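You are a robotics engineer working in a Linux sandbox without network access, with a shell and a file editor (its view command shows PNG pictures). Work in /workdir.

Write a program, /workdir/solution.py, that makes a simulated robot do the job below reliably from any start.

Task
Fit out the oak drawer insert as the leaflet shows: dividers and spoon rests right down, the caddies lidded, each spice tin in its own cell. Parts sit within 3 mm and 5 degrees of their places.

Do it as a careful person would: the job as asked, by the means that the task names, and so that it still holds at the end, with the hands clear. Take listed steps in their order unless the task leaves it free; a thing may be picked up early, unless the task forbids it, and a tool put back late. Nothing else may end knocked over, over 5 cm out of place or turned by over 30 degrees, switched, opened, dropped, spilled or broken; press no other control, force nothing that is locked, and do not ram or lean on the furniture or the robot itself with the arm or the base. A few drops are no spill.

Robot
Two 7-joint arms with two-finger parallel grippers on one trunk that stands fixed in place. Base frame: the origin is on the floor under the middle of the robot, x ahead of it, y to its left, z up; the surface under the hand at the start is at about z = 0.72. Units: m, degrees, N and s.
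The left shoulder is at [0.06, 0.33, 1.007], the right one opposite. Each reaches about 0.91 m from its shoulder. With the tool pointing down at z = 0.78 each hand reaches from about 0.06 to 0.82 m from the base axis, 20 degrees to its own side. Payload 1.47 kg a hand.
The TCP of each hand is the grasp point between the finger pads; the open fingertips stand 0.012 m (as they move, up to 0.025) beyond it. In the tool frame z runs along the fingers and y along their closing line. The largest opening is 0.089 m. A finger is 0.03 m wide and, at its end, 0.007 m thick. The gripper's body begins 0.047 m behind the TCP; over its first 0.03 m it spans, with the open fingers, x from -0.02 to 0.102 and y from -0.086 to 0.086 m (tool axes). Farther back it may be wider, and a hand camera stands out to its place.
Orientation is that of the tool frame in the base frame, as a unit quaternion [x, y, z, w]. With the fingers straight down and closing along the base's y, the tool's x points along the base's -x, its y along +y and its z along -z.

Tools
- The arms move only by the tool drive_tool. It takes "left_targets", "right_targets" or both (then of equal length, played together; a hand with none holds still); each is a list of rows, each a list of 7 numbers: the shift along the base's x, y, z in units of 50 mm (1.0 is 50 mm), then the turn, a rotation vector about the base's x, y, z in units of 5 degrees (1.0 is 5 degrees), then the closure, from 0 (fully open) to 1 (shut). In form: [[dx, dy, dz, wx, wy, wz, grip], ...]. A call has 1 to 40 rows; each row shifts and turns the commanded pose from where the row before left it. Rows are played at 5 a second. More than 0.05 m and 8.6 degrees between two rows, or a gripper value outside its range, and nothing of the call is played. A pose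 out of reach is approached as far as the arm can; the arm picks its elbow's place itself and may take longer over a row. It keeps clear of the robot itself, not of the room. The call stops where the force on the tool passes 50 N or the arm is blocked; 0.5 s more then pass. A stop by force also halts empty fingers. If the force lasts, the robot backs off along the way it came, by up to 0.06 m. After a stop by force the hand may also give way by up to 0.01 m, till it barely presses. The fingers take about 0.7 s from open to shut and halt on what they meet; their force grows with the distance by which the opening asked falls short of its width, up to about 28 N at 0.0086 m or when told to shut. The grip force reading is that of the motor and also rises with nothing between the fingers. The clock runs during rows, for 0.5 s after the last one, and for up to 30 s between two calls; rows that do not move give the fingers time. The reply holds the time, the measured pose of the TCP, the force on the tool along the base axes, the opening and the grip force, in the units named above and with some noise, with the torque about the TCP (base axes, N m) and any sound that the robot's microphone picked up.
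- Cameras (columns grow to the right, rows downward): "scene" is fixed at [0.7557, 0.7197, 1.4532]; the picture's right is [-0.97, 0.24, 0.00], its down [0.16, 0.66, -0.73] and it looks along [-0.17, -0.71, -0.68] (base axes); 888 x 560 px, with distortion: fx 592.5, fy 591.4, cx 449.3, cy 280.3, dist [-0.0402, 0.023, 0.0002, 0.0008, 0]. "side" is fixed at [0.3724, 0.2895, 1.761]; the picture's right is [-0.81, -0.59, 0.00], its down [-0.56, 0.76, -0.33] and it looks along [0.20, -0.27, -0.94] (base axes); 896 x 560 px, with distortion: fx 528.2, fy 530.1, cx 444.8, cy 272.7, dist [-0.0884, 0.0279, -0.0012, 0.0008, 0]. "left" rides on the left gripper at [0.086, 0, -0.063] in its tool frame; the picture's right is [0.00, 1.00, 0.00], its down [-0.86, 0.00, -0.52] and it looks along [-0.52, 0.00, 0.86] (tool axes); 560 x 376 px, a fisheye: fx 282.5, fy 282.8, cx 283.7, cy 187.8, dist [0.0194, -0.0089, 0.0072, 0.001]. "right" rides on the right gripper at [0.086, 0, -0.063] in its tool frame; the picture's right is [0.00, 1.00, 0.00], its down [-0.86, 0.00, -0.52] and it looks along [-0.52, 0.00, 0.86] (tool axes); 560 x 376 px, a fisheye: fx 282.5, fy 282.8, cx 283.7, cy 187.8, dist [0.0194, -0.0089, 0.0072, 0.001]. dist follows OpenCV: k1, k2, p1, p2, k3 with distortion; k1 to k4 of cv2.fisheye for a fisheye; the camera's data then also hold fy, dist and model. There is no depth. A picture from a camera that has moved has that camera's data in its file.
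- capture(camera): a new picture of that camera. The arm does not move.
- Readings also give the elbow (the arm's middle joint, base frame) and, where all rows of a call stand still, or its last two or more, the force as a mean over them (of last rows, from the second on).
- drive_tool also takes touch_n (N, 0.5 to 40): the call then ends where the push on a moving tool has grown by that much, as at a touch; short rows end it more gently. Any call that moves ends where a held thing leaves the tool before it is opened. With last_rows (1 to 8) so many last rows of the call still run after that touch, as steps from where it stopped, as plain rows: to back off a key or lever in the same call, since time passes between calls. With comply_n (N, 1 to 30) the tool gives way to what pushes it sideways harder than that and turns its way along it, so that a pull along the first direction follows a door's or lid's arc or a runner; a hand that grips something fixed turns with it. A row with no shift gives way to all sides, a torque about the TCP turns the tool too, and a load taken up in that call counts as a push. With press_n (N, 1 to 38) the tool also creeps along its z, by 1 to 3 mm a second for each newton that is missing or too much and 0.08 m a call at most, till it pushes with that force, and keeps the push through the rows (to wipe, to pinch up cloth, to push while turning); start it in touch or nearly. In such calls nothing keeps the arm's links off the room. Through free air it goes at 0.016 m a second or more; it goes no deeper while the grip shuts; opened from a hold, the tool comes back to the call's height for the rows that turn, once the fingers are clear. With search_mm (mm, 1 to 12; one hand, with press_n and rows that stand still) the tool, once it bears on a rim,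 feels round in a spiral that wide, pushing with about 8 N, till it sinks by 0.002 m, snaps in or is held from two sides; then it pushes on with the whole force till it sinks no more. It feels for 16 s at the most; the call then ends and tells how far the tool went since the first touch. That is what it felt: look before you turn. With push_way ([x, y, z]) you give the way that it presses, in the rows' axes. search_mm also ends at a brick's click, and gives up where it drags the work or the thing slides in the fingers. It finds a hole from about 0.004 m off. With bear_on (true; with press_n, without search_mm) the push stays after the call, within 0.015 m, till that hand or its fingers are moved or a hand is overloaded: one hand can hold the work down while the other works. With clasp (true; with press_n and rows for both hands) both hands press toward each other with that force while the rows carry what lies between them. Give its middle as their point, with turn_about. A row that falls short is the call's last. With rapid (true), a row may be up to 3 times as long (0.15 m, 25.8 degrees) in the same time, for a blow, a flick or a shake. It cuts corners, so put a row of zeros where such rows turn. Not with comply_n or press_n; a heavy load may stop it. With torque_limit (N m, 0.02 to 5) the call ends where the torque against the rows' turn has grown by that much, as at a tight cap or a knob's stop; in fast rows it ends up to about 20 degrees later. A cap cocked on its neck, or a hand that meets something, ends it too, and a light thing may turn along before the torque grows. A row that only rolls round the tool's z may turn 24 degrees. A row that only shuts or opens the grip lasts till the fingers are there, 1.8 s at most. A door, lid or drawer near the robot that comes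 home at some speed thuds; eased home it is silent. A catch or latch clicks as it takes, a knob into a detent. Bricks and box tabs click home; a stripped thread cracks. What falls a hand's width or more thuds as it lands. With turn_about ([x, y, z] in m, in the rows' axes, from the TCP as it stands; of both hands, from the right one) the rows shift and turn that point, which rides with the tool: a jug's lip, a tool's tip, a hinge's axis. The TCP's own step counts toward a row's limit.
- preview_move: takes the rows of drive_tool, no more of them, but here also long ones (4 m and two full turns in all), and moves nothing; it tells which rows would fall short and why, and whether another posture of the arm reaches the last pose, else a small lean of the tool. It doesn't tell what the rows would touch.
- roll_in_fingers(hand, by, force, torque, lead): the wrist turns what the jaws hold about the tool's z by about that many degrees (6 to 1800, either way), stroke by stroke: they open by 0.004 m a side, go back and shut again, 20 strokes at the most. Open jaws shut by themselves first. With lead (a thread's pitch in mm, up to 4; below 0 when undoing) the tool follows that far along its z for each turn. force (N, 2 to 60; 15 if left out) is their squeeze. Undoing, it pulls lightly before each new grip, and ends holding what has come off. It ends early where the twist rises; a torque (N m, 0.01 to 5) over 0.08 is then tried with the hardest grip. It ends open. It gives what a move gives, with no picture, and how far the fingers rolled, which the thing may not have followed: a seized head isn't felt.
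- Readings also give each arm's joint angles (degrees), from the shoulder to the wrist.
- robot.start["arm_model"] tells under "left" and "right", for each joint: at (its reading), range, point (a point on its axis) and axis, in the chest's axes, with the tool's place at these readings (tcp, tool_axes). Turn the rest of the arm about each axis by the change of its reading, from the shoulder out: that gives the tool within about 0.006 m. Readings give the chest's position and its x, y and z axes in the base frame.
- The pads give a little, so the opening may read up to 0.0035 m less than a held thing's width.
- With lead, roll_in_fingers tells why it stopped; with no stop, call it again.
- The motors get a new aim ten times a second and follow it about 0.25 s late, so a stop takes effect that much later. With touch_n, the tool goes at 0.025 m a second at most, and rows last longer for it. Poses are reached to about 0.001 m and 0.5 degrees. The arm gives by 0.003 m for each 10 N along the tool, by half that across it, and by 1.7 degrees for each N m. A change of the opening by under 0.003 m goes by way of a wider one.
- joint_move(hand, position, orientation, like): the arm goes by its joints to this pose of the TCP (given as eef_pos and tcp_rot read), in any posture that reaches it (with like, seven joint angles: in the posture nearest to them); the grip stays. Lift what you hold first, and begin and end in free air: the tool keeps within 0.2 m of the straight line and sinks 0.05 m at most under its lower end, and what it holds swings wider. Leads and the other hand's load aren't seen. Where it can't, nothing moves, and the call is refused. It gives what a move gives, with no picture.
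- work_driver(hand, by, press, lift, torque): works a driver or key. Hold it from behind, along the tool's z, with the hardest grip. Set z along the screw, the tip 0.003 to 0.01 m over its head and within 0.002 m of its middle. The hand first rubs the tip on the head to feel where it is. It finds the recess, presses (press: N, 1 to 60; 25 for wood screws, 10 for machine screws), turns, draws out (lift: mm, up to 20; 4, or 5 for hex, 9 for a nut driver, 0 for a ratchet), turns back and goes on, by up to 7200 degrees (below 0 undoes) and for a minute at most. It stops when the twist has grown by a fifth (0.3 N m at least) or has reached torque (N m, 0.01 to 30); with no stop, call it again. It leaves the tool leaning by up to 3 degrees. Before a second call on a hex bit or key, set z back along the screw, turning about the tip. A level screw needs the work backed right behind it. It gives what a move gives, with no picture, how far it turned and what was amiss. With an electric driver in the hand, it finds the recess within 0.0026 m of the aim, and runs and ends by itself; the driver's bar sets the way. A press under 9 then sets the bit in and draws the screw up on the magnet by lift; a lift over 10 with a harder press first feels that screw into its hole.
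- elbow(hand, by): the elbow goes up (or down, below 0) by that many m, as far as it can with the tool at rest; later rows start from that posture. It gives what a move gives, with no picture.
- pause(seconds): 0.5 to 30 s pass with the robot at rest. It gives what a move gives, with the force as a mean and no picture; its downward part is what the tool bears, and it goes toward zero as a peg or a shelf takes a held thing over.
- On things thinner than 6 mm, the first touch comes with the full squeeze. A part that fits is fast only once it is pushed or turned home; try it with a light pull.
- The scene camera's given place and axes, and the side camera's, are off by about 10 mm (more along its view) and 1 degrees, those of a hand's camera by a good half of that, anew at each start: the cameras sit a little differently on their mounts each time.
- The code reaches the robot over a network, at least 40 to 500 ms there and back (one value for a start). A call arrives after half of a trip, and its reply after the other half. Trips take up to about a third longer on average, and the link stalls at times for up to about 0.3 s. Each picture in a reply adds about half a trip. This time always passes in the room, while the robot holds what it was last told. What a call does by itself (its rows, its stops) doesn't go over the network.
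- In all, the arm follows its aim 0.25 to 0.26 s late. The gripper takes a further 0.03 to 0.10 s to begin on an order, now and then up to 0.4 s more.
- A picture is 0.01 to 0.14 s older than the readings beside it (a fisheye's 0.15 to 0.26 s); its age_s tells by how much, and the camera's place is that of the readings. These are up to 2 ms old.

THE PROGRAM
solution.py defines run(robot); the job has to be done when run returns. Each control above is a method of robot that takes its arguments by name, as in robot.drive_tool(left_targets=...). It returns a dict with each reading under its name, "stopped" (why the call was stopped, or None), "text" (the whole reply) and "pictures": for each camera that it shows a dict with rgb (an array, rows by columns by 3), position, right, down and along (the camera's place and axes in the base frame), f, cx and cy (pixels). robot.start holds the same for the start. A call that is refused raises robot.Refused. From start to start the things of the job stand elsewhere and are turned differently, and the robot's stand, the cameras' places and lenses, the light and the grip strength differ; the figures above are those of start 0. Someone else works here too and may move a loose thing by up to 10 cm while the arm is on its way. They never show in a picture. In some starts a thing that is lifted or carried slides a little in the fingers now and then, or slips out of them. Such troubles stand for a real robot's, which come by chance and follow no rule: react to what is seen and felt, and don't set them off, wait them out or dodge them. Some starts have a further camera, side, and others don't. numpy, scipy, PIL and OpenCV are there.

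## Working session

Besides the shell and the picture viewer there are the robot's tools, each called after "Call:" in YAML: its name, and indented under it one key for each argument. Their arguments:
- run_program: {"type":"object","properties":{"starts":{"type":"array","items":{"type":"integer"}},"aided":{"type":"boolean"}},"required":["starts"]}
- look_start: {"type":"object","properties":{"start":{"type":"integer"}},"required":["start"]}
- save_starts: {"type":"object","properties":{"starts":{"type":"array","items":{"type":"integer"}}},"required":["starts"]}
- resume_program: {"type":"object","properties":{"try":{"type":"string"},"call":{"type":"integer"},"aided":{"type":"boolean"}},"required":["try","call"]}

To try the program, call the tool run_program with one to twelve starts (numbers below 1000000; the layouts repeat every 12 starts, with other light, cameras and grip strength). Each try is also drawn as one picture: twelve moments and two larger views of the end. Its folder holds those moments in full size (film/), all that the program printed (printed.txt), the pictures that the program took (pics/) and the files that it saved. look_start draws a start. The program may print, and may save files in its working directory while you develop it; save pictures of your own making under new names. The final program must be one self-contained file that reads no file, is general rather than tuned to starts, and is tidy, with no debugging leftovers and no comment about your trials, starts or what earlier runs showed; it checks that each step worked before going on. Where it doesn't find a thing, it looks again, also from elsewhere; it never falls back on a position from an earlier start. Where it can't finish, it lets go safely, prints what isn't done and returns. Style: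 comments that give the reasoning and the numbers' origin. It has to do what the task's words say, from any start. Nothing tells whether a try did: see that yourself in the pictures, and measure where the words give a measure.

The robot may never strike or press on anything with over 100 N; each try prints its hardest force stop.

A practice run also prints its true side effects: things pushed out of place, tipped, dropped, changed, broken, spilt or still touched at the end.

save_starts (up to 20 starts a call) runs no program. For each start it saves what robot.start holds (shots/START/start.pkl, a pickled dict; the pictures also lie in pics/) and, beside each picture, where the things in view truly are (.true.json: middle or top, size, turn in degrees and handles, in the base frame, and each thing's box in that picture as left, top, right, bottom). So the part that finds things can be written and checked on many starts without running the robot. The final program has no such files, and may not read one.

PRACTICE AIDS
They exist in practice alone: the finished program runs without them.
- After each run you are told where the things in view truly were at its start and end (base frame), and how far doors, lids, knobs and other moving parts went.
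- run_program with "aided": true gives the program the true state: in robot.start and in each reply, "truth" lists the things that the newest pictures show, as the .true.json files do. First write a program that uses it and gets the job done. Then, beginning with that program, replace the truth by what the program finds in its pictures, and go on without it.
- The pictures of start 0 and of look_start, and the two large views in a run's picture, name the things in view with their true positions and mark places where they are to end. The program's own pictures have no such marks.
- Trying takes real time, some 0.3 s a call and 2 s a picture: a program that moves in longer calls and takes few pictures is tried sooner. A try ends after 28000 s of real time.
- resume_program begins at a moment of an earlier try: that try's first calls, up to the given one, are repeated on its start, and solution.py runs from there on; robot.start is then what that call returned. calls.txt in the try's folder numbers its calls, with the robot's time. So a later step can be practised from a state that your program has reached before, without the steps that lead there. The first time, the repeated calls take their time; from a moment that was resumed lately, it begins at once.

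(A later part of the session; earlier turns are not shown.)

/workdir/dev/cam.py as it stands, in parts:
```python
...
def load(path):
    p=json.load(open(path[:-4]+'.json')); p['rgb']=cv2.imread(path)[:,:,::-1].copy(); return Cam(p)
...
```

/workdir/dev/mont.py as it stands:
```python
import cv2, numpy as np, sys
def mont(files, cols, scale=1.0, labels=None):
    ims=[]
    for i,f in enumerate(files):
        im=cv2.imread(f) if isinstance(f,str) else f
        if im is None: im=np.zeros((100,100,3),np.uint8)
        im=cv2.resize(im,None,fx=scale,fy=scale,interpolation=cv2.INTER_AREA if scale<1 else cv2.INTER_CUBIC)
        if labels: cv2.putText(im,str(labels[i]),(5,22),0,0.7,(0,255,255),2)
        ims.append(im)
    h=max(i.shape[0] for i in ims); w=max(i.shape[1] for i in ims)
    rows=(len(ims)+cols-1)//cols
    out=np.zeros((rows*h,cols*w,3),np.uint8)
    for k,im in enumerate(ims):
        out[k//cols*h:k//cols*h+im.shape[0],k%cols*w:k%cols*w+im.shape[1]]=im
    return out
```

View /workdir/view/a.png

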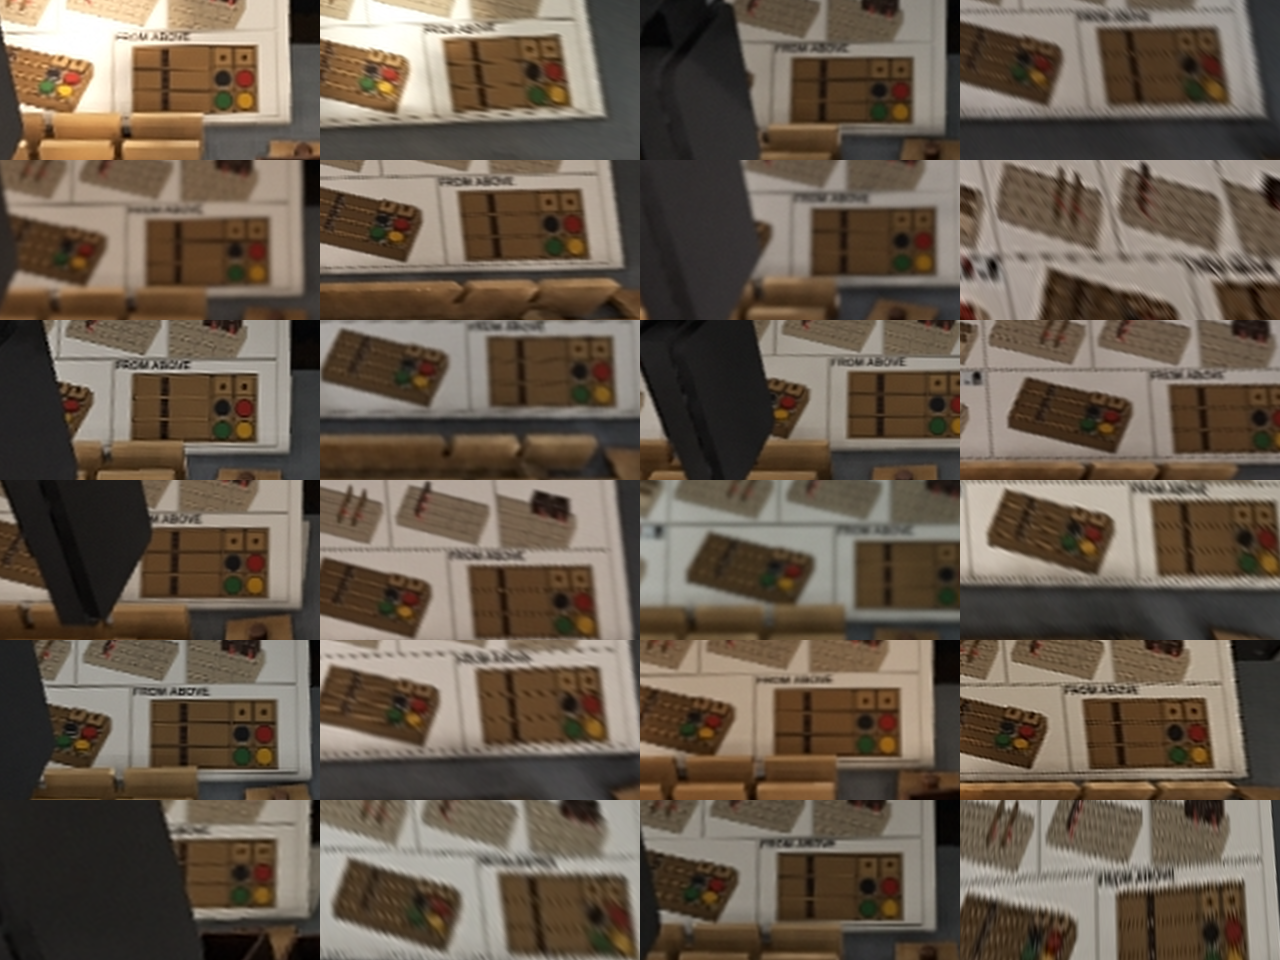

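View /workdir/view/b.png

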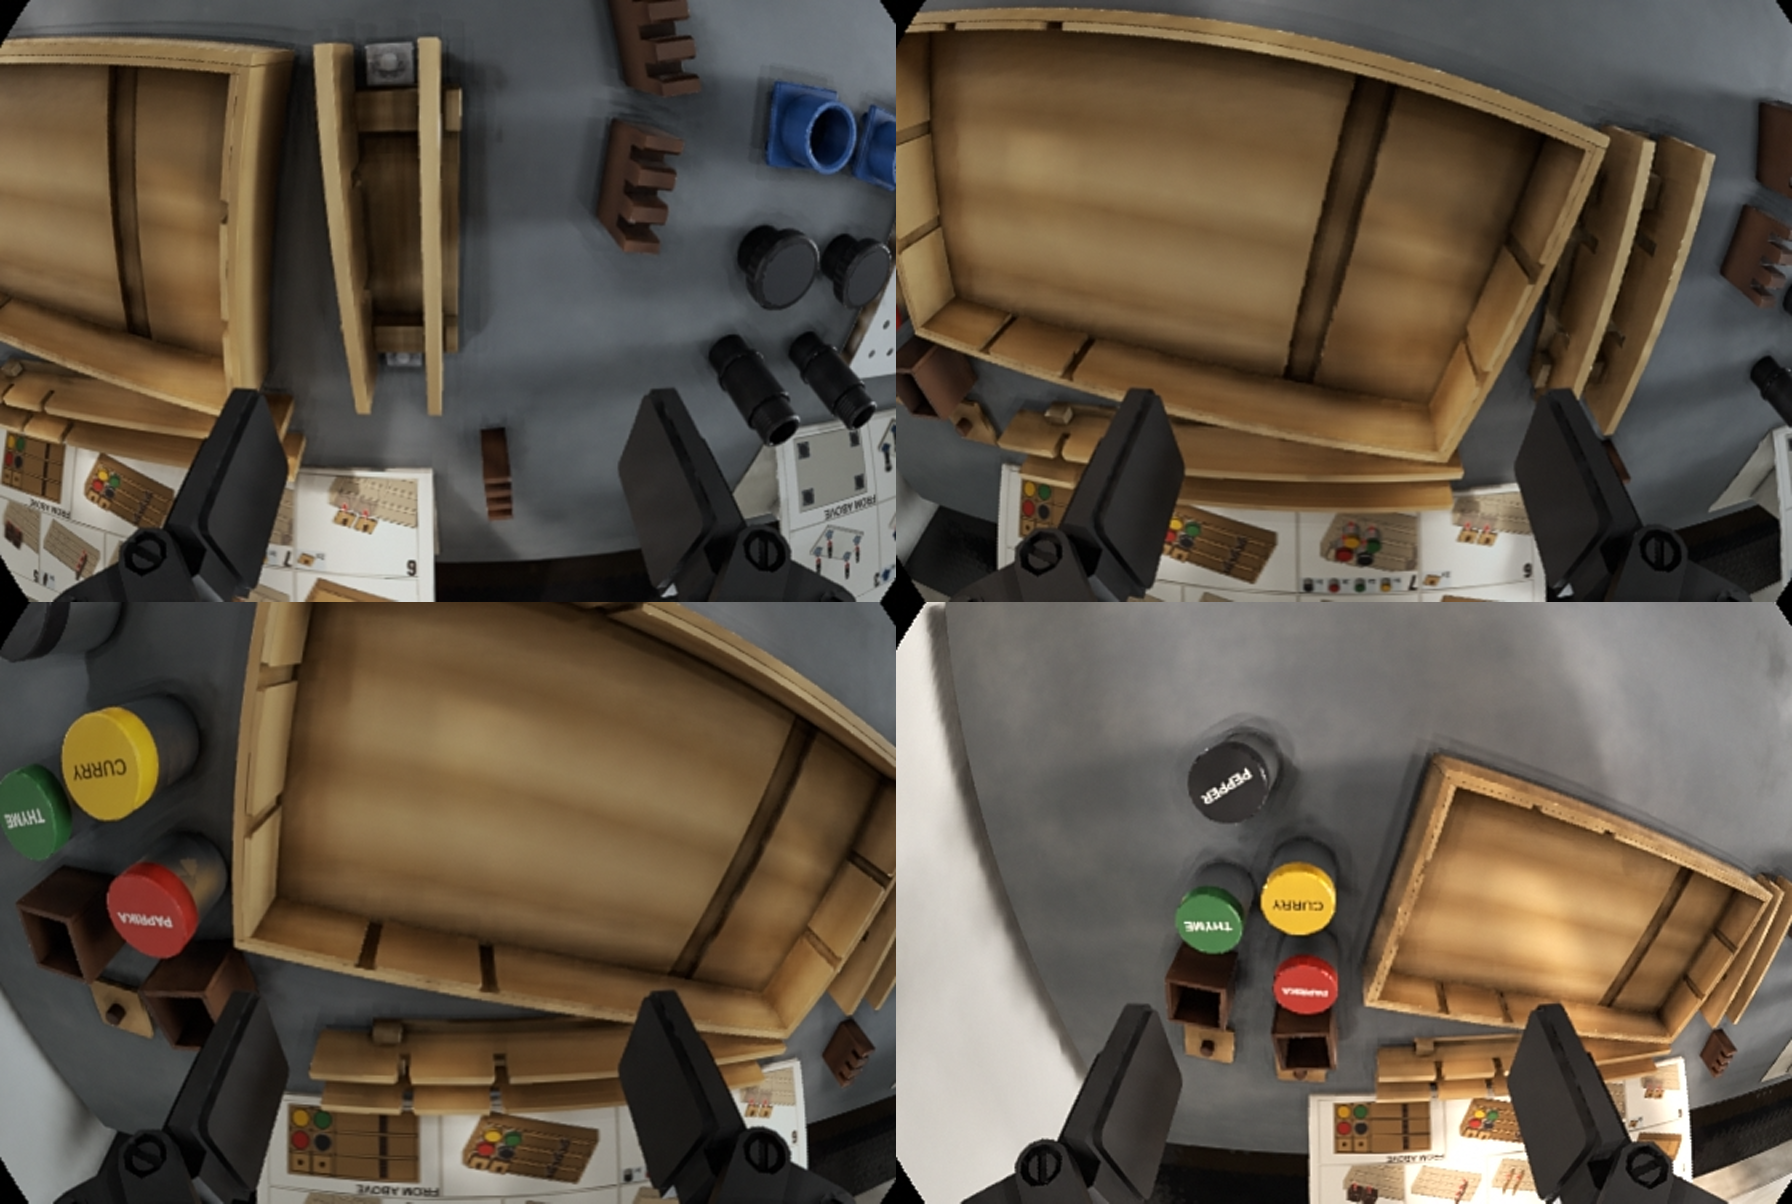

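```bash
cd /workdir; cat > dev/base.py <<'E'
import numpy as np, cv2, time, pickle
from scipy.spatial.transform import Rotation as Rot
DOWN=Rot.from_quat([0,1,0,0])
def ori(yaw=0,pitch=0,roll=0):
    return Rot.from_euler('z',yaw,degrees=True)*Rot.from_euler('y',-pitch,degrees=True)*Rot.from_euler('x',roll,degrees=True)*DOWN
class Arm:
    def __init__(s,robot,name):
        s.r=robot; s.n=name; s.last=robot.start
        s.q=np.r_[robot.start[name+'_eef_pos'],0,0,0.]; s.g=0.0
    def rows(s,q,g,step=0.045,rot=8):
        d=q-s.q
        n=int(max(1,np.ceil(np.linalg.norm(d[:3])/step),np.ceil(np.abs(d[3:]).sum()/rot)))
        out=[]
        for i in range(n):
            a=s.q+d*i/n; b=s.q+d*(i+1)/n
            out.append([*((b-a)[:3]/0.05),*((ori(*b[3:])*ori(*a[3:]).inv()).as_rotvec(degrees=True)/5),g])
        return out
    def go(s,q=None,g=None,step=0.045,hold=0,show=True,**kw):
        q=s.q if q is None else np.r_[q,np.zeros(6-len(q))].astype(float); g=s.g if g is None else g
        rows=s.rows(q,g,step)+[[0]*6+[g]]*hold
        rows=[[float(x) for x in r] for r in rows]
        t=time.time()
        while rows:
            r=s.r.drive_tool(**{s.n+'_targets':rows[:40]},**kw); rows=rows[40:]
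        s.last=r; s.g=g
        m=np.array(r[s.n+'_eef_pos']); Rm=Rot.from_quat(r[s.n+'_tcp_rot'])
        if show: print(s.n,np.round(q,4).tolist(),'err',np.round((m-q[:3])*1e3,1).tolist(),np.round((Rm*ori(*q[3:]).inv()).as_rotvec(degrees=True),2).tolist(),'F',r[s.n+'_wrist_force'],'op',r[s.n+'_opening'],r[s.n+'_finger_force'],'stop',r['stopped'],'j7',r[s.n+'_joint angles'][6],'t',r['t'],'real %.1f'%(time.time()-t))
        s.q=q.copy()
        if r['stopped'] or np.linalg.norm(m-q[:3])>0.005: s.q[:3]=m; print(r['text'])
        return r
    def pic(s):
        return s.r.capture(camera=s.n)
E
cat > dev/ex2.py <<'E'
def run(robot):
    L=Arm(robot,'left'); R=Arm(robot,'right')
    L.go([0.40,0.36,1.0,40])
    for q in [[0.55,-0.1,0.95,0],[0.55,-0.15,0.85,0],[0.66,-0.17,0.82,0,0],[0.55,-0.2,0.83,-45],[0.55,-0.15,0.82,-90],[0.57,-0.1,0.95,-90],[0.5,-0.05,0.95,-180],[0.48,-0.12,0.83,-180],[0.57,-0.08,0.93,-270],[0.56,-0.07,0.82,-270],[0.56,0.05,0.9,-270,20],
              [0.62,-0.3,0.84,-270],[0.62,-0.36,0.84,-180],[0.70,-0.36,0.82,-180],[0.70,-0.36,0.82,-90],[0.76,-0.36,0.82,-30,15],[0.78,-0.15,0.82,0,20],[0.52,-0.3,0.84,-30,0]]:
        R.go(q,hold=2); R.pic()
    # small corrections
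    q=R.q.copy()
    for k in range(8):
        q[0]+=0.0002; q[3]+=0.05
        r=R.go(q); p=R.pic()['pictures']['right']; print('   cam',p['position'],p['right'], np.degrees(np.arctan2(-p['right'][0],p['right'][1])))
    R.go([0.40,-0.33,1.0,-40])
    for q in [[0.55,0.1,0.95,0],[0.6,0.15,0.84,0],[0.6,0.14,0.82,90],[0.57,0.1,0.95,90],[0.5,0.05,0.95,180],[0.52,0.12,0.83,180],[0.57,0.05,0.93,270],[0.6,0.18,0.82,270,25],[0.56,0.33,0.83,270,0],[0.52,0.36,0.82,180,0],[0.6,0.36,0.83,90,25]]:
        L.go(q,hold=2); L.pic()
    robot.capture(camera='scene')
    print(robot.preview_move(left_targets=[[(0.792-0.6)/0.05,(0.16-0.36)/0.05,(0.77-0.83)/0.05,0,0,0,0]])['text'])
E
cat dev/base.py dev/ex2.py > solution.py
```

```text
(no output)
```

Call:
run_program:
  starts: [0]

```text
start 0: the program ran to its end; ended at 111 s after 78 calls; force stops 0; side effects: none; picture: runs/003_start0/film.png
truly, at the start (base frame, m): oak drawer insert middle [0.571, -0.001, 0.748], turned -104.0 degrees; long divider middle [0.75, -0.01, 0.747], turned -90.0 degrees; cross divider middle [0.615, 0.29, 0.747], turned 0.0 degrees; long divider middle [0.792, -0.01, 0.747], turned -90.0 degrees; cross divider middle [0.615, 0.246, 0.747], turned 0.0 degrees; spoon rest middle [0.5, 0.394, 0.745], turned 17.0 degrees; spoon rest middle [0.578, 0.396, 0.745], turned -3.0 degrees; spoon rest middle [0.81, 0.336, 0.745], turned 7.0 degrees; pepper tin middle [0.427, -0.318, 0.751], turned -61.0 degrees; paprika tin middle [0.607, -0.272, 0.751], turned -94.0 degrees; thyme tin middle [0.54, -0.347, 0.751], turned -89.0 degrees; curry tin middle [0.52, -0.273, 0.751], turned -92.0 degrees; walnut caddy middle [0.694, -0.278, 0.749], turned -85.0 degrees; caddy lid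 middle [0.773, -0.291, 0.733], turned -92.0 degrees; walnut caddy middle [0.633, -0.378, 0.749], turned -102.0 degrees; caddy lid middle [0.738, -0.397, 0.733], turned -102.0 degrees
truly, at the end (base frame, m): oak drawer insert middle [0.571, -0.001, 0.748], turned -104.0 degrees; long divider middle [0.75, -0.01, 0.747], turned -90.0 degrees; cross divider middle [0.615, 0.29, 0.747], turned 0.0 degrees; long divider middle [0.792, -0.01, 0.747], turned -90.0 degrees; cross divider middle [0.615, 0.246, 0.747], turned 0.0 degrees; spoon rest middle [0.5, 0.394, 0.745], turned 17.0 degrees; spoon rest middle [0.578, 0.396, 0.745], turned -3.0 degrees; spoon rest middle [0.81, 0.336, 0.745], turned 7.0 degrees; pepper tin middle [0.427, -0.318, 0.751], turned -61.0 degrees; paprika tin middle [0.607, -0.272, 0.751], turned -94.0 degrees; thyme tin middle [0.54, -0.347, 0.751], turned -89.0 degrees; curry tin middle [0.52, -0.273, 0.751], turned -92.0 degrees; walnut caddy middle [0.694, -0.278, 0.749], turned -85.0 degrees; caddy lid middle [0.773, -0.291, 0.733], turned -92.0 degrees; walnut caddy middle [0.633, -0.378, 0.749], turned -102.0 degrees; caddy lid middle [0.738, -0.397, 0.733], turned -102.0 degrees
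5453373455587
right [0.5214, -0.3, 0.84, -29.65, 0.0, 0.0] err [1.2, -0.8, 0.7] [0.19, -0.17, -0.26] F [0.1, 0.2, 0.4] op 0.0888 0.1 stop None j7 -150.5 t 68.9 real 0.9
   cam [ 0.4477 -0.2573  0.9038] [0.4993 0.8664 0.0036] -29.95453373455587
right [0.5216, -0.3, 0.84, -29.6, 0.0, 0.0] err [1.0, -0.6, -0.3] [0.22, -0.06, 0.17] F [-0.5, 0.1, 0.2] op 0.0888 0.1 stop None j7 -151.0 t 70.5 real 1.5
   cam [ 0.4471 -0.2579  0.9025] [0.4917 0.8707 0.0034] -29.454201009068782
right [0.4, -0.33, 1.0, -40.0, 0.0, 0.0] err [2.9, 1.2, -2.8] [-0.12, -0.32, 0.12] F [0.6, 0.2, -1.4] op 0.0888 0.0 stop None j7 -130.9 t 72.9 real 1.7
left [0.55, 0.1, 0.95, 0.0, 0.0, 0.0] err [-1.3, -0.8, 0.4] [0.0, -0.23, 0.11] F [-0.3, 0.4, 0.1] op 0.0889 0.1 stop None j7 -155.5 t 75.6 real 1.9
left [0.6, 0.15, 0.84, 0.0, 0.0, 0.0] err [-1.0, -0.4, 0.1] [0.0, -0.23, 0.11] F [-0.1, 0.5, 0.1] op 0.0889 0.1 stop None j7 -163.3 t 77.9 real 1.5
left [0.6, 0.14, 0.82, 90.0, 0.0, 0.0] err [-1.0, 0.8, -0.5] [-0.08, 0.24, 0.0] F [-0.1, 0.5, -0.6] op 0.0889 0.1 stop None j7 -79.6 t 82.1 real 2.9
left [0.57, 0.1, 0.95, 90.0, 0.0, 0.0] err [1.0, -1.0, -1.0] [-0.08, 0.24, 0.0] F [-0.9, -1.0, -0.5] op 0.0889 0.0 stop None j7 -71.1 t 84.7 real 1.5
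left [0.5, 0.05, 0.95, 180.0, 0.0, 0.0] err [0.3, -0.2, -0.1] [0.11, -0.11, 0.11] F [0.2, 0.3, 0.6] op 0.0889 0.1 stop None j7 27.6 t 88.9 real 2.7
left [0.52, 0.12, 0.83, 180.0, 0.0, 0.0] err [0.3, 1.1, -0.8] [0.11, -0.11, 0.11] F [0.2, -0.4, 0.1] op 0.0889 0.0 stop None j7 14.1 t 91.5 real 1.8
left [0.57, 0.05, 0.93, 270.0, 0.0, 0.0] err [1.0, 0.6, 0.0] [-0.08, -0.08, 0.0] F [0.2, -0.2, -0.6] op 0.0889 0.1 stop None j7 104.3 t 95.7 real 2.6
left [0.6, 0.18, 0.82, 270.0, 25.0, 0.0] err [-0.5, 1.1, -0.1] [0.33, 0.02, 0.08] F [0.0, 0.1, -1.1] op 0.0889 0.1 stop None j7 62.4 t 98.2 real 1.9
left [0.56, 0.33, 0.83, 270.0, 0.0, 0.0] err [0.0, 3.6, 0.3] [-0.0, -0.16, -0.16] F [-0.7, -0.8, -1.4] op 0.0889 0.1 stop None j7 69.6 t 100.8 real 1.7
left [0.52, 0.36, 0.82, 180.0, 0.0, 0.0] err [0.8, 0.7, -0.1] [0.11, -0.11, 0.11] F [0.6, -0.6, -0.1] op 0.0889 0.0 stop None j7 -13.7 t 105.0 real 2.9
left [0.6, 0.36, 0.83, 90.0, 25.0, 0.0] err [0.0, -0.7, 1.0] [0.16, 0.16, 0.04] F [-0.2, 0.4, 0.3] op 0.0889 0.0 stop None j7 -74.9 t 109.8 real 2.9
left hand would fall short: row 1 (row 1: the arm is stretched; short by 0.067 m and 0.0 degrees; no clear posture reaches the last pose from here; it does with the tool turned by [0.0, -27.0, -13.0] degrees about the base axes)
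```

Call:
save_starts:
  starts: [12,13,14,15,16,17,18,19,20,21,22,23,24,25,26,27,28,29,30,31]

```text
shots/12: start.pkl, pics/000_scene.true.json, pics/000_right.true.json, pics/000_left.true.json, pics/000_side.true.json
shots/13: start.pkl, pics/000_scene.true.json, pics/000_right.true.json, pics/000_left.true.json, pics/000_side.true.json
shots/14: start.pkl, pics/000_scene.true.json, pics/000_right.true.json, pics/000_left.true.json, pics/000_side.true.json
shots/15: start.pkl, pics/000_scene.true.json, pics/000_right.true.json, pics/000_left.true.json, pics/000_side.true.json
shots/16: start.pkl, pics/000_scene.true.json, pics/000_right.true.json, pics/000_left.true.json, pics/000_side.true.json
shots/17: start.pkl, pics/000_scene.true.json, pics/000_right.true.json, pics/000_left.true.json, pics/000_side.true.json
shots/18: start.pkl, pics/000_scene.true.json, pics/000_right.true.json, pics/000_left.true.json, pics/000_side.true.json
shots/19: start.pkl, pics/000_scene.true.json, pics/000_right.true.json, pics/000_left.true.json, pics/000_side.true.json
shots/20: start.pkl, pics/000_scene.true.json, pics/000_right.true.json, pics/000_left.true.json, pics/000_side.true.json
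shots/21: start.pkl, pics/000_scene.true.json, pics/000_right.true.json, pics/000_left.true.json, pics/000_side.true.json
shots/22: start.pkl, pics/000_scene.true.json, pics/000_right.true.json, pics/000_left.true.json, pics/000_side.true.json
shots/23: start.pkl, pics/000_scene.true.json, pics/000_right.true.json, pics/000_left.true.json, pics/000_side.true.json
shots/24: start.pkl, pics/000_scene.true.json, pics/000_right.true.json, pics/000_left.true.json, pics/000_side.true.json
shots/25: start.pkl, pics/000_scene.true.json, pics/000_right.true.json, pics/000_left.true.json, pics/000_side.true.json
shots/26: start.pkl, pics/000_scene.true.json, pics/000_right.true.json, pics/000_left.true.json, pics/000_side.true.json
shots/27: start.pkl, pics/000_scene.true.json, pics/000_right.true.json, pics/000_left.true.json, pics/000_side.true.json
shots/28: start.pkl, pics/000_scene.true.json, pics/000_right.true.json, pics/000_left.true.json, pics/000_side.true.json
shots/29: start.pkl, pics/000_scene.true.json, pics/000_right.true.json, pics/000_left.true.json, pics/000_side.true.json
shots/30: start.pkl, pics/000_scene.true.json, pics/000_right.true.json, pics/000_left.true.json, pics/000_side.true.json
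shots/31: start.pkl, pics/000_scene.true.json, pics/000_right.true.json, pics/000_left.true.json, pics/000_side.true.json
```

```bash
cd /workdir; head -36 runs/003_start0/printed.txt; python3 -c "
import pickle,json
for i in range(32):
    d=pickle.load(open(f'shots/{i}/start.pkl','rb'))
    T=json.load(open(f'shots/{i}/pics/000_scene.true.json'))['things']
    p=d['pictures']
    print(i,d['left_eef_pos'],d['right_eef_pos'],d['left_joint angles'][6],d['right_joint angles'][6],d['chest position'],T[0]['centre'],T[0]['yaw'],p['left']['f'],p['left']['rgb'].shape[:2],p['right']['f'],list(p), d['left_opening'])
"; python3 -c "
import sys,glob; sys.path.insert(0,'dev')
from mont import *
f=sorted(glob.glob('runs/003_start0/pics/*_right.png'))[1:19]
cv2.imwrite('view/a.png',mont(f,3,1.0,[x.split('/')[-1] for x in f]))
f=sorted(glob.glob('runs/003_start0/pics/*_left.png'))[1:]
cv2.imwrite('view/b.png',mont(f,3,1.0,[x.split('/')[-1] for x in f]))
"
```

```text
left [0.4, 0.36, 1.0, 40.0, 0.0, 0.0] err [-1.9, 2.6, 0.2] [-0.4, 0.1, -0.01] F [-0.1, 0.3, -0.2] op 0.0889 0.1 stop None j7 -138.2 t 1.9 real 1.3
right [0.55, -0.1, 0.95, 0.0, 0.0, 0.0] err [3.0, -1.5, 2.3] [0.0, 0.0, 0.0] F [-0.1, 0.3, -0.9] op 0.0888 0.1 stop None j7 -167.9 t 4.2 real 1.4
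right [0.55, -0.15, 0.85, 0.0, 0.0, 0.0] err [0.5, -0.4, 0.2] [0.0, 0.0, 0.11] F [-0.3, -0.1, 0.5] op 0.0888 0.1 stop None j7 -174.5 t 6.6 real 1.3
right [0.66, -0.17, 0.82, 0.0, 0.0, 0.0] err [-0.8, -0.1, 0.1] [0.0, 0.0, 0.0] F [0.1, 0.1, -0.5] op 0.0888 0.0 stop None j7 -175.4 t 9.0 real 1.3
right [0.55, -0.2, 0.83, -45.0, 0.0, 0.0] err [-0.7, -1.3, 0.4] [0.15, 0.06, -0.13] F [-0.1, 0.1, -0.4] op 0.0888 0.1 stop None j7 -132.4 t 12.0 real 1.7
right [0.55, -0.15, 0.82, -90.0, 0.0, 0.0] err [0.8, -0.5, 0.4] [0.08, -0.08, -0.0] F [-0.1, 0.2, 0.1] op 0.0888 0.0 stop None j7 -86.6 t 15.0 real 2.0
right [0.57, -0.1, 0.95, -90.0, 0.0, 0.0] err [2.7, 0.4, 0.5] [0.08, -0.08, -0.0] F [0.3, -0.2, -0.4] op 0.0888 0.1 stop None j7 -77.5 t 17.6 real 1.5
right [0.5, -0.05, 0.95, -180.0, 0.0, 0.0] err [1.5, 0.2, 0.0] [0.0, -0.23, 0.23] F [-0.2, -0.2, -0.3] op 0.0888 0.1 stop None j7 18.5 t 21.8 real 3.0
right [0.48, -0.12, 0.83, -180.0, 0.0, 0.0] err [1.6, 1.3, -0.1] [0.0, -0.23, 0.34] F [0.6, -0.7, 0.8] op 0.0888 0.1 stop None j7 7.7 t 24.4 real 1.7
right [0.57, -0.08, 0.93, -270.0, 0.0, 0.0] err [1.5, -0.7, 0.3] [0.08, -0.08, 0.32] F [-0.8, 0.4, -0.2] op 0.0888 0.0 stop None j7 91.2 t 28.6 real 3.5
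right [0.56, -0.07, 0.82, -270.0, 0.0, 0.0] err [0.9, -0.1, 1.8] [-0.08, 0.08, -0.16] F [0.1, 0.6, -0.4] op 0.0888 0.1 stop None j7 88.2 t 31.0 real 1.4
right [0.56, 0.05, 0.9, -270.0, 20.0, 0.0] err [1.4, 0.4, 1.9] [0.03, -0.15, -0.11] F [-0.3, 0.4, 0.2] op 0.0888 0.0 stop None j7 90.5 t 33.5 real 1.7
right [0.62, -0.3, 0.84, -270.0, 0.0, 0.0] err [0.6, 0.4, -0.2] [0.0, -0.0, -0.0] F [-0.3, -0.2, -0.9] op 0.0888 0.0 stop None j7 64.3 t 37.1 real 2.2
right [0.62, -0.36, 0.84, -180.0, 0.0, 0.0] err [0.7, -0.6, 0.4] [-0.23, 0.23, -0.0] F [-0.1, 0.4, 0.3] op 0.0888 0.0 stop None j7 -24.0 t 41.4 real 2.6
right [0.7, -0.36, 0.82, -180.0, 0.0, 0.0] err [0.5, 0.1, -2.3] [0.11, -0.11, 0.11] F [-0.9, 0.9, -0.1] op 0.0888 0.1 stop None j7 -22.2 t 43.7 real 1.3
right [0.7, -0.36, 0.82, -90.0, 0.0, 0.0] err [1.4, -1.3, -0.9] [-0.08, -0.08, -0.0] F [0.1, -0.3, 0.3] op 0.0888 0.1 stop None j7 -104.7 t 47.9 real 2.5
right [0.76, -0.36, 0.82, -30.0, 15.0, 0.0] err [0.6, -1.1, -1.6] [0.01, 0.13, -0.04] F [0.9, 0.5, -0.2] op 0.0888 0.0 stop None j7 -155.1 t 51.7 real 2.4
right [0.78, -0.15, 0.82, 0.0, 20.0, 0.0] err [1.2, 1.0, -2.3] [-0.3, -0.15, -0.29] F [0.2, -0.2, -0.1] op 0.0888 0.1 stop None j7 -165.8 t 54.5 real 2.0
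right [0.52, -0.3, 0.84, -30.0, 0.0, 0.0] err [2.6, 0.2, -1.2] [0.19, -0.17, 0.09] F [-0.2, 0.2, -0.1] op 0.0888 0.0 stop None j7 -150.5 t 57.8 real 2.4
right [0.5202, -0.3, 0.84, -29.95, 0.0, 0.0] err [2.6, 0.4, -1.2] [0.19, -0.17, 0.04] F [0.1, -0.2, -0.3] op 0.0888 0.0 stop None j7 -150.5 t 59.3 real 1.0
   cam [ 0.4481 -0.2561  0.9018] [0.4993 0.8664 0.0036] -29.95453373455587
right [0.5204, -0.3, 0.84, -29.9, 0.0, 0.0] err [2.3, -0.9, 0.1] [0.19, -0.17, -0.01] F [0.7, -0.1, -0.9] op 0.0888 0.0 stop None j7 -150.5 t 60.9 real 1.0
   cam [ 0.4475 -0.2571  0.903 ] [0.4993 0.8665 0.0038] -29.951673059528915
right [0.5206, -0.3, 0.84, -29.85, 0.0, 0.0] err [2.1, -0.7, 0.0] [0.19, -0.17, -0.06] F [-0.5, -0.2, -1.2] op 0.0888 0.0 stop None j7 -150.5 t 62.5 real 0.8
   cam [ 0.4475 -0.2571  0.903 ] [0.4992 0.8665 0.0039] -29.94670874169851
right [0.5208, -0.3, 0.84, -29.8, 0.0, 0.0] err [1.9, -0.7, 0.0] [0.19, -0.17, -0.11] F [-0.3, 0.3, -0.5] op 0.0888 0.1 stop None j7 -150.5 t 64.1 real 1.0
   cam [ 0.4475 -0.2571  0.903 ] [0.4992 0.8665 0.0038] -29.94670874169851
right [0.521, -0.3, 0.84, -29.75, 0.0, 0.0] err [1.7, -0.7, 0.0] [0.19, -0.17, -0.16] F [0.3, 0.0, 0.2] op 0.0888 0.2 stop None j7 -150.5 t 65.7 real 0.8
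   cam [ 0.4475 -0.2571  0.903 ] [0.4992 0.8665 0.0039] -29.94670874169851
right [0.5212, -0.3, 0.84, -29.7, 0.0, 0.0] err [1.5, -0.8, 0.8] [0.08, -0.14, -0.21] F [0.3, 0.1, -0.6] op 0.0888 0.0 stop None j7 -150.5 t 67.2 real 0.9
   cam [ 0.4477 -0.2573  0.9038] [0.4993 0.8664 0.0038] -29.95453373455587
right [0.5214, -0.3, 0.84, -29.65, 0.0, 0.0] err [1.2, -0.8, 0.7] [0.19, -0.17, -0.26] F [0.1, 0.2, 0.4] op 0.0888 0.1 stop None j7 -150.5 t 68.9 real 0.9
   cam [ 0.4477 -0.2573  0.9038] [0.4993 0.8664 0.0036] -29.95453373455587
right [0.5216, -0.3, 0.84, -29.6, 0.0, 0.0] err [1.0, -0.6, -0.3] [0.22, -0.06, 0.17] F [-0.5, 0.1, 0.2] op 0.0888 0.1 stop None j7 -151.0 t 70.5 real 1.5
   cam [ 0.4471 -0.2579  0.9025] [0.4917 0.8707 0.0034] -29.454201009068782
right [0.4, -0.33, 1.0, -40.0, 0.0, 0.0] err [2.9, 1.2, -2.8] [-0.12, -0.32, 0.12] F [0.6, 0.2, -1.4] op 0.0888 0.0 stop None j7 -130.9 t 72.9 real 1.7
0 [0.449, 0.1129, 1.0329] [0.4316, -0.2366, 1.0105] -150.5 -147.9 [0.0, 0.0, 1.007] [0.571, -0.001, 0.748] -104.0 282.5 (376, 560) 282.5 ['scene', 'right', 'left', 'side'] 0.0889
1 [0.4512, 0.103, 1.0375] [0.4363, -0.3075, 1.0154] -149.9 155.8 [0.0, 0.0001, 1.0072] [0.565, 0.016, 0.748] -97.0 282.5 (376, 560) 282.5 ['scene', 'right', 'left', 'side'] 0.0891
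2 [0.4395, 0.1451, 0.9879] [0.3968, -0.2384, 1.0764] -152.0 -138.9 [-0.0, 0.0001, 1.007] [0.551, 0.01, 0.748] -100.0 282.5 (376, 560) 282.5 ['scene', 'right', 'left', 'side'] 0.0887
3 [0.5059, 0.1916, 0.971] [0.4492, -0.3236, 1.0359] -162.7 -157.2 [0.0001, -0.0001, 1.0071] [0.577, -0.003, 0.748] -85.0 282.5 (376, 560) 282.5 ['scene', 'right', 'left', 'side'] 0.0886
4 [0.4442, 0.1299, 0.9908] [0.4362, -0.3081, 1.0131] -150.8 155.7 [-0.0002, -0.0, 1.0069] [0.555, -0.005, 0.748] -104.0 282.5 (376, 560) 282.5 ['scene', 'right', 'left', 'side'] 0.0887
5 [0.3764, 0.1079, 1.0723] [0.5377, -0.3133, 0.9706] -138.4 -152.3 [0.0, -0.0001, 1.0068] [0.548, 0.003, 0.748] -97.0 282.5 (376, 560) 282.5 ['scene', 'right', 'left', 'side'] 0.0887
6 [0.3725, 0.1205, 1.0725] [0.5545, -0.333, 1.0051] -138.4 -153.1 [0.0, -0.0001, 1.007] [0.591, 0.012, 0.748] -83.0 282.5 (376, 560) 282.5 ['scene', 'right', 'left', 'side'] 0.089
7 [0.4558, 0.0808, 0.979] [0.4185, -0.1976, 1.047] -147.8 -138.5 [-0.0, -0.0001, 1.0071] [0.581, 0.005, 0.748] -98.0 282.5 (376, 560) 282.5 ['scene', 'right', 'left', 'side'] 0.0888
8 [0.4444, 0.1288, 1.0258] [0.5004, -0.25, 1.0039] -149.3 -161.1 [-0.0, 0.0, 1.0071] [0.6, -0.01, 0.748] -95.0 282.5 (376, 560) 282.5 ['scene', 'right', 'left', 'side'] 0.0889
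9 [0.3807, 0.0921, 1.0575] [0.4043, -0.2251, 1.0307] -140.4 -137.9 [0.0001, -0.0, 1.0072] [0.549, -0.022, 0.748] -94.0 282.5 (376, 560) 282.5 ['scene', 'right', 'left', 'side'] 0.089
10 [0.4458, 0.1245, 1.0139] [0.2465, -0.5571, 1.0737] -150.5 129.9 [-0.0, 0.0, 1.0072] [0.546, -0.017, 0.748] -94.0 282.5 (376, 560) 282.5 ['scene', 'right', 'left', 'side'] 0.0888
11 [0.4426, 0.1353, 1.0565] [0.3779, -0.2669, 1.0763] -149.0 -138.8 [0.0, -0.0001, 1.0068] [0.571, -0.001, 0.748] -81.0 282.5 (376, 560) 282.5 ['scene', 'right', 'left', 'side'] 0.0888
12 [0.4444, 0.1293, 1.0002] [0.3917, -0.2463, 1.0681] -150.4 -138.8 [0.0001, -0.0, 1.007] [0.571, -0.001, 0.748] -104.0 282.5 (376, 560) 282.5 ['scene', 'right', 'left', 'side'] 0.0887
13 [0.4481, 0.1158, 1.0117] [0.3999, -0.2328, 1.064] -150.8 -139.0 [-0.0, 0.0, 1.007] [0.565, 0.016, 0.748] -97.0 282.5 (376, 560) 282.5 ['scene', 'right', 'left', 'side'] 0.0887
14 [0.4428, 0.1346, 1.0104] [0.4275, -0.3201, 1.0348] -151.2 154.2 [-0.0001, -0.0002, 1.0069] [0.551, 0.01, 0.748] -100.0 282.5 (376, 560) 282.5 ['scene', 'right', 'left', 'side'] 0.0885
15 [0.453, 0.0959, 0.9774] [0.4412, -0.2228, 1.0156] -149.3 -149.3 [0.0001, 0.0001, 1.0069] [0.577, -0.003, 0.748] -85.0 282.5 (376, 560) 282.5 ['scene', 'right', 'left', 'side'] 0.0888
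16 [0.4383, 0.1486, 1.0501] [0.3877, -0.2526, 1.0762] -151.9 -139.6 [-0.0002, 0.0001, 1.0071] [0.555, -0.005, 0.748] -104.0 282.5 (376, 560) 282.5 ['scene', 'right', 'left', 'side'] 0.0889
17 [0.4306, 0.1697, 1.0538] [0.399, -0.2348, 1.0765] -153.2 -138.8 [-0.0001, 0.0, 1.007] [0.548, 0.003, 0.748] -97.0 282.5 (376, 560) 282.5 ['scene', 'right', 'left', 'side'] 0.0887
18 [0.5604, 0.2099, 0.979] [0.4598, -0.2296, 0.9672] -139.8 -148.0 [0.0001, 0.0, 1.007] [0.591, 0.012, 0.748] -83.0 282.5 (376, 560) 282.5 ['scene', 'right', 'left', 'side'] 0.0887
19 [0.616, 0.2235, 0.9667] [0.3959, -0.2394, 1.0751] -155.5 -138.9 [-0.0001, 0.0001, 1.007] [0.581, 0.005, 0.748] -98.0 282.5 (376, 560) 282.5 ['scene', 'right', 'left', 'side'] 0.089
20 [0.507, 0.1036, 1.0033] [0.384, -0.2585, 1.0763] -151.5 -138.9 [-0.0, -0.0, 1.007] [0.6, -0.01, 0.748] -95.0 282.5 (376, 560) 282.5 ['scene', 'right', 'left', 'side'] 0.0886
21 [0.4336, 0.1618, 1.0049] [0.5063, -0.3569, 1.0261] -152.9 -160.3 [0.0, -0.0, 1.0072] [0.549, -0.022, 0.748] -94.0 282.5 (376, 560) 282.5 ['scene', 'right', 'left', 'side'] 0.0886
22 [0.4509, 0.1039, 1.0274] [0.5189, -0.3583, 0.9717] -150.2 157.1 [-0.0, -0.0001, 1.007] [0.546, -0.017, 0.748] -94.0 282.5 (376, 560) 282.5 ['scene', 'right', 'left', 'side'] 0.0889
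23 [0.4514, 0.1027, 0.9819] [0.4162, -0.2021, 1.0763] -149.8 -138.6 [0.0, 0.0001, 1.0069] [0.571, -0.001, 0.748] -81.0 282.5 (376, 560) 282.5 ['scene', 'right', 'left', 'side'] 0.0887
24 [0.3816, 0.0881, 1.0755] [0.4809, -0.3153, 0.9932] -142.0 -156.0 [-0.0002, 0.0, 1.007] [0.571, -0.001, 0.748] -104.0 282.5 (376, 560) 282.5 ['scene', 'right', 'left', 'side'] 0.0888
25 [0.4379, 0.1498, 1.0158] [0.4289, -0.2782, 1.0032] -152.1 -140.7 [0.0001, -0.0001, 1.0069] [0.565, 0.016, 0.748] -97.0 282.5 (376, 560) 282.5 ['scene', 'right', 'left', 'side'] 0.0888
26 [0.4554, 0.0833, 1.008] [0.4112, -0.2126, 1.0357] -148.1 -138.0 [-0.0001, 0.0001, 1.0071] [0.551, 0.01, 0.748] -100.0 282.5 (376, 560) 282.5 ['scene', 'right', 'left', 'side'] 0.0886
27 [0.4542, 0.089, 0.997] [0.5574, -0.3352, 1.0209] -148.7 -153.4 [0.0, -0.0, 1.0069] [0.577, -0.004, 0.748] -85.0 282.5 (376, 560) 282.5 ['scene', 'right', 'left', 'side'] 0.0887
28 [0.4369, 0.1522, 1.0413] [0.4415, -0.2419, 0.9845] -152.1 -137.3 [0.0001, -0.0, 1.007] [0.555, -0.005, 0.748] -104.0 282.5 (376, 560) 282.5 ['scene', 'right', 'left', 'side'] 0.0887
29 [0.4391, 0.1456, 0.9889] [0.4014, -0.2307, 1.0765] -152.0 -138.8 [-0.0001, -0.0001, 1.0071] [0.548, 0.003, 0.748] -97.0 282.5 (376, 560) 282.5 ['scene', 'right', 'left', 'side'] 0.0889
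30 [0.4473, 0.1185, 1.0509] [0.3788, -0.2659, 1.0763] -150.0 -138.9 [0.0001, -0.0, 1.0069] [0.591, 0.012, 0.748] -83.0 282.5 (376, 560) 282.5 ['scene', 'right', 'left', 'side'] 0.0889
31 [0.4548, 0.0851, 0.9731] [0.4114, -0.2123, 1.0384] -148.2 -138.1 [-0.0, 0.0001, 1.0068] [0.581, 0.005, 0.748] -98.0 282.5 (376, 560) 282.5 ['scene', 'right', 'left', 'side'] 0.0886
```

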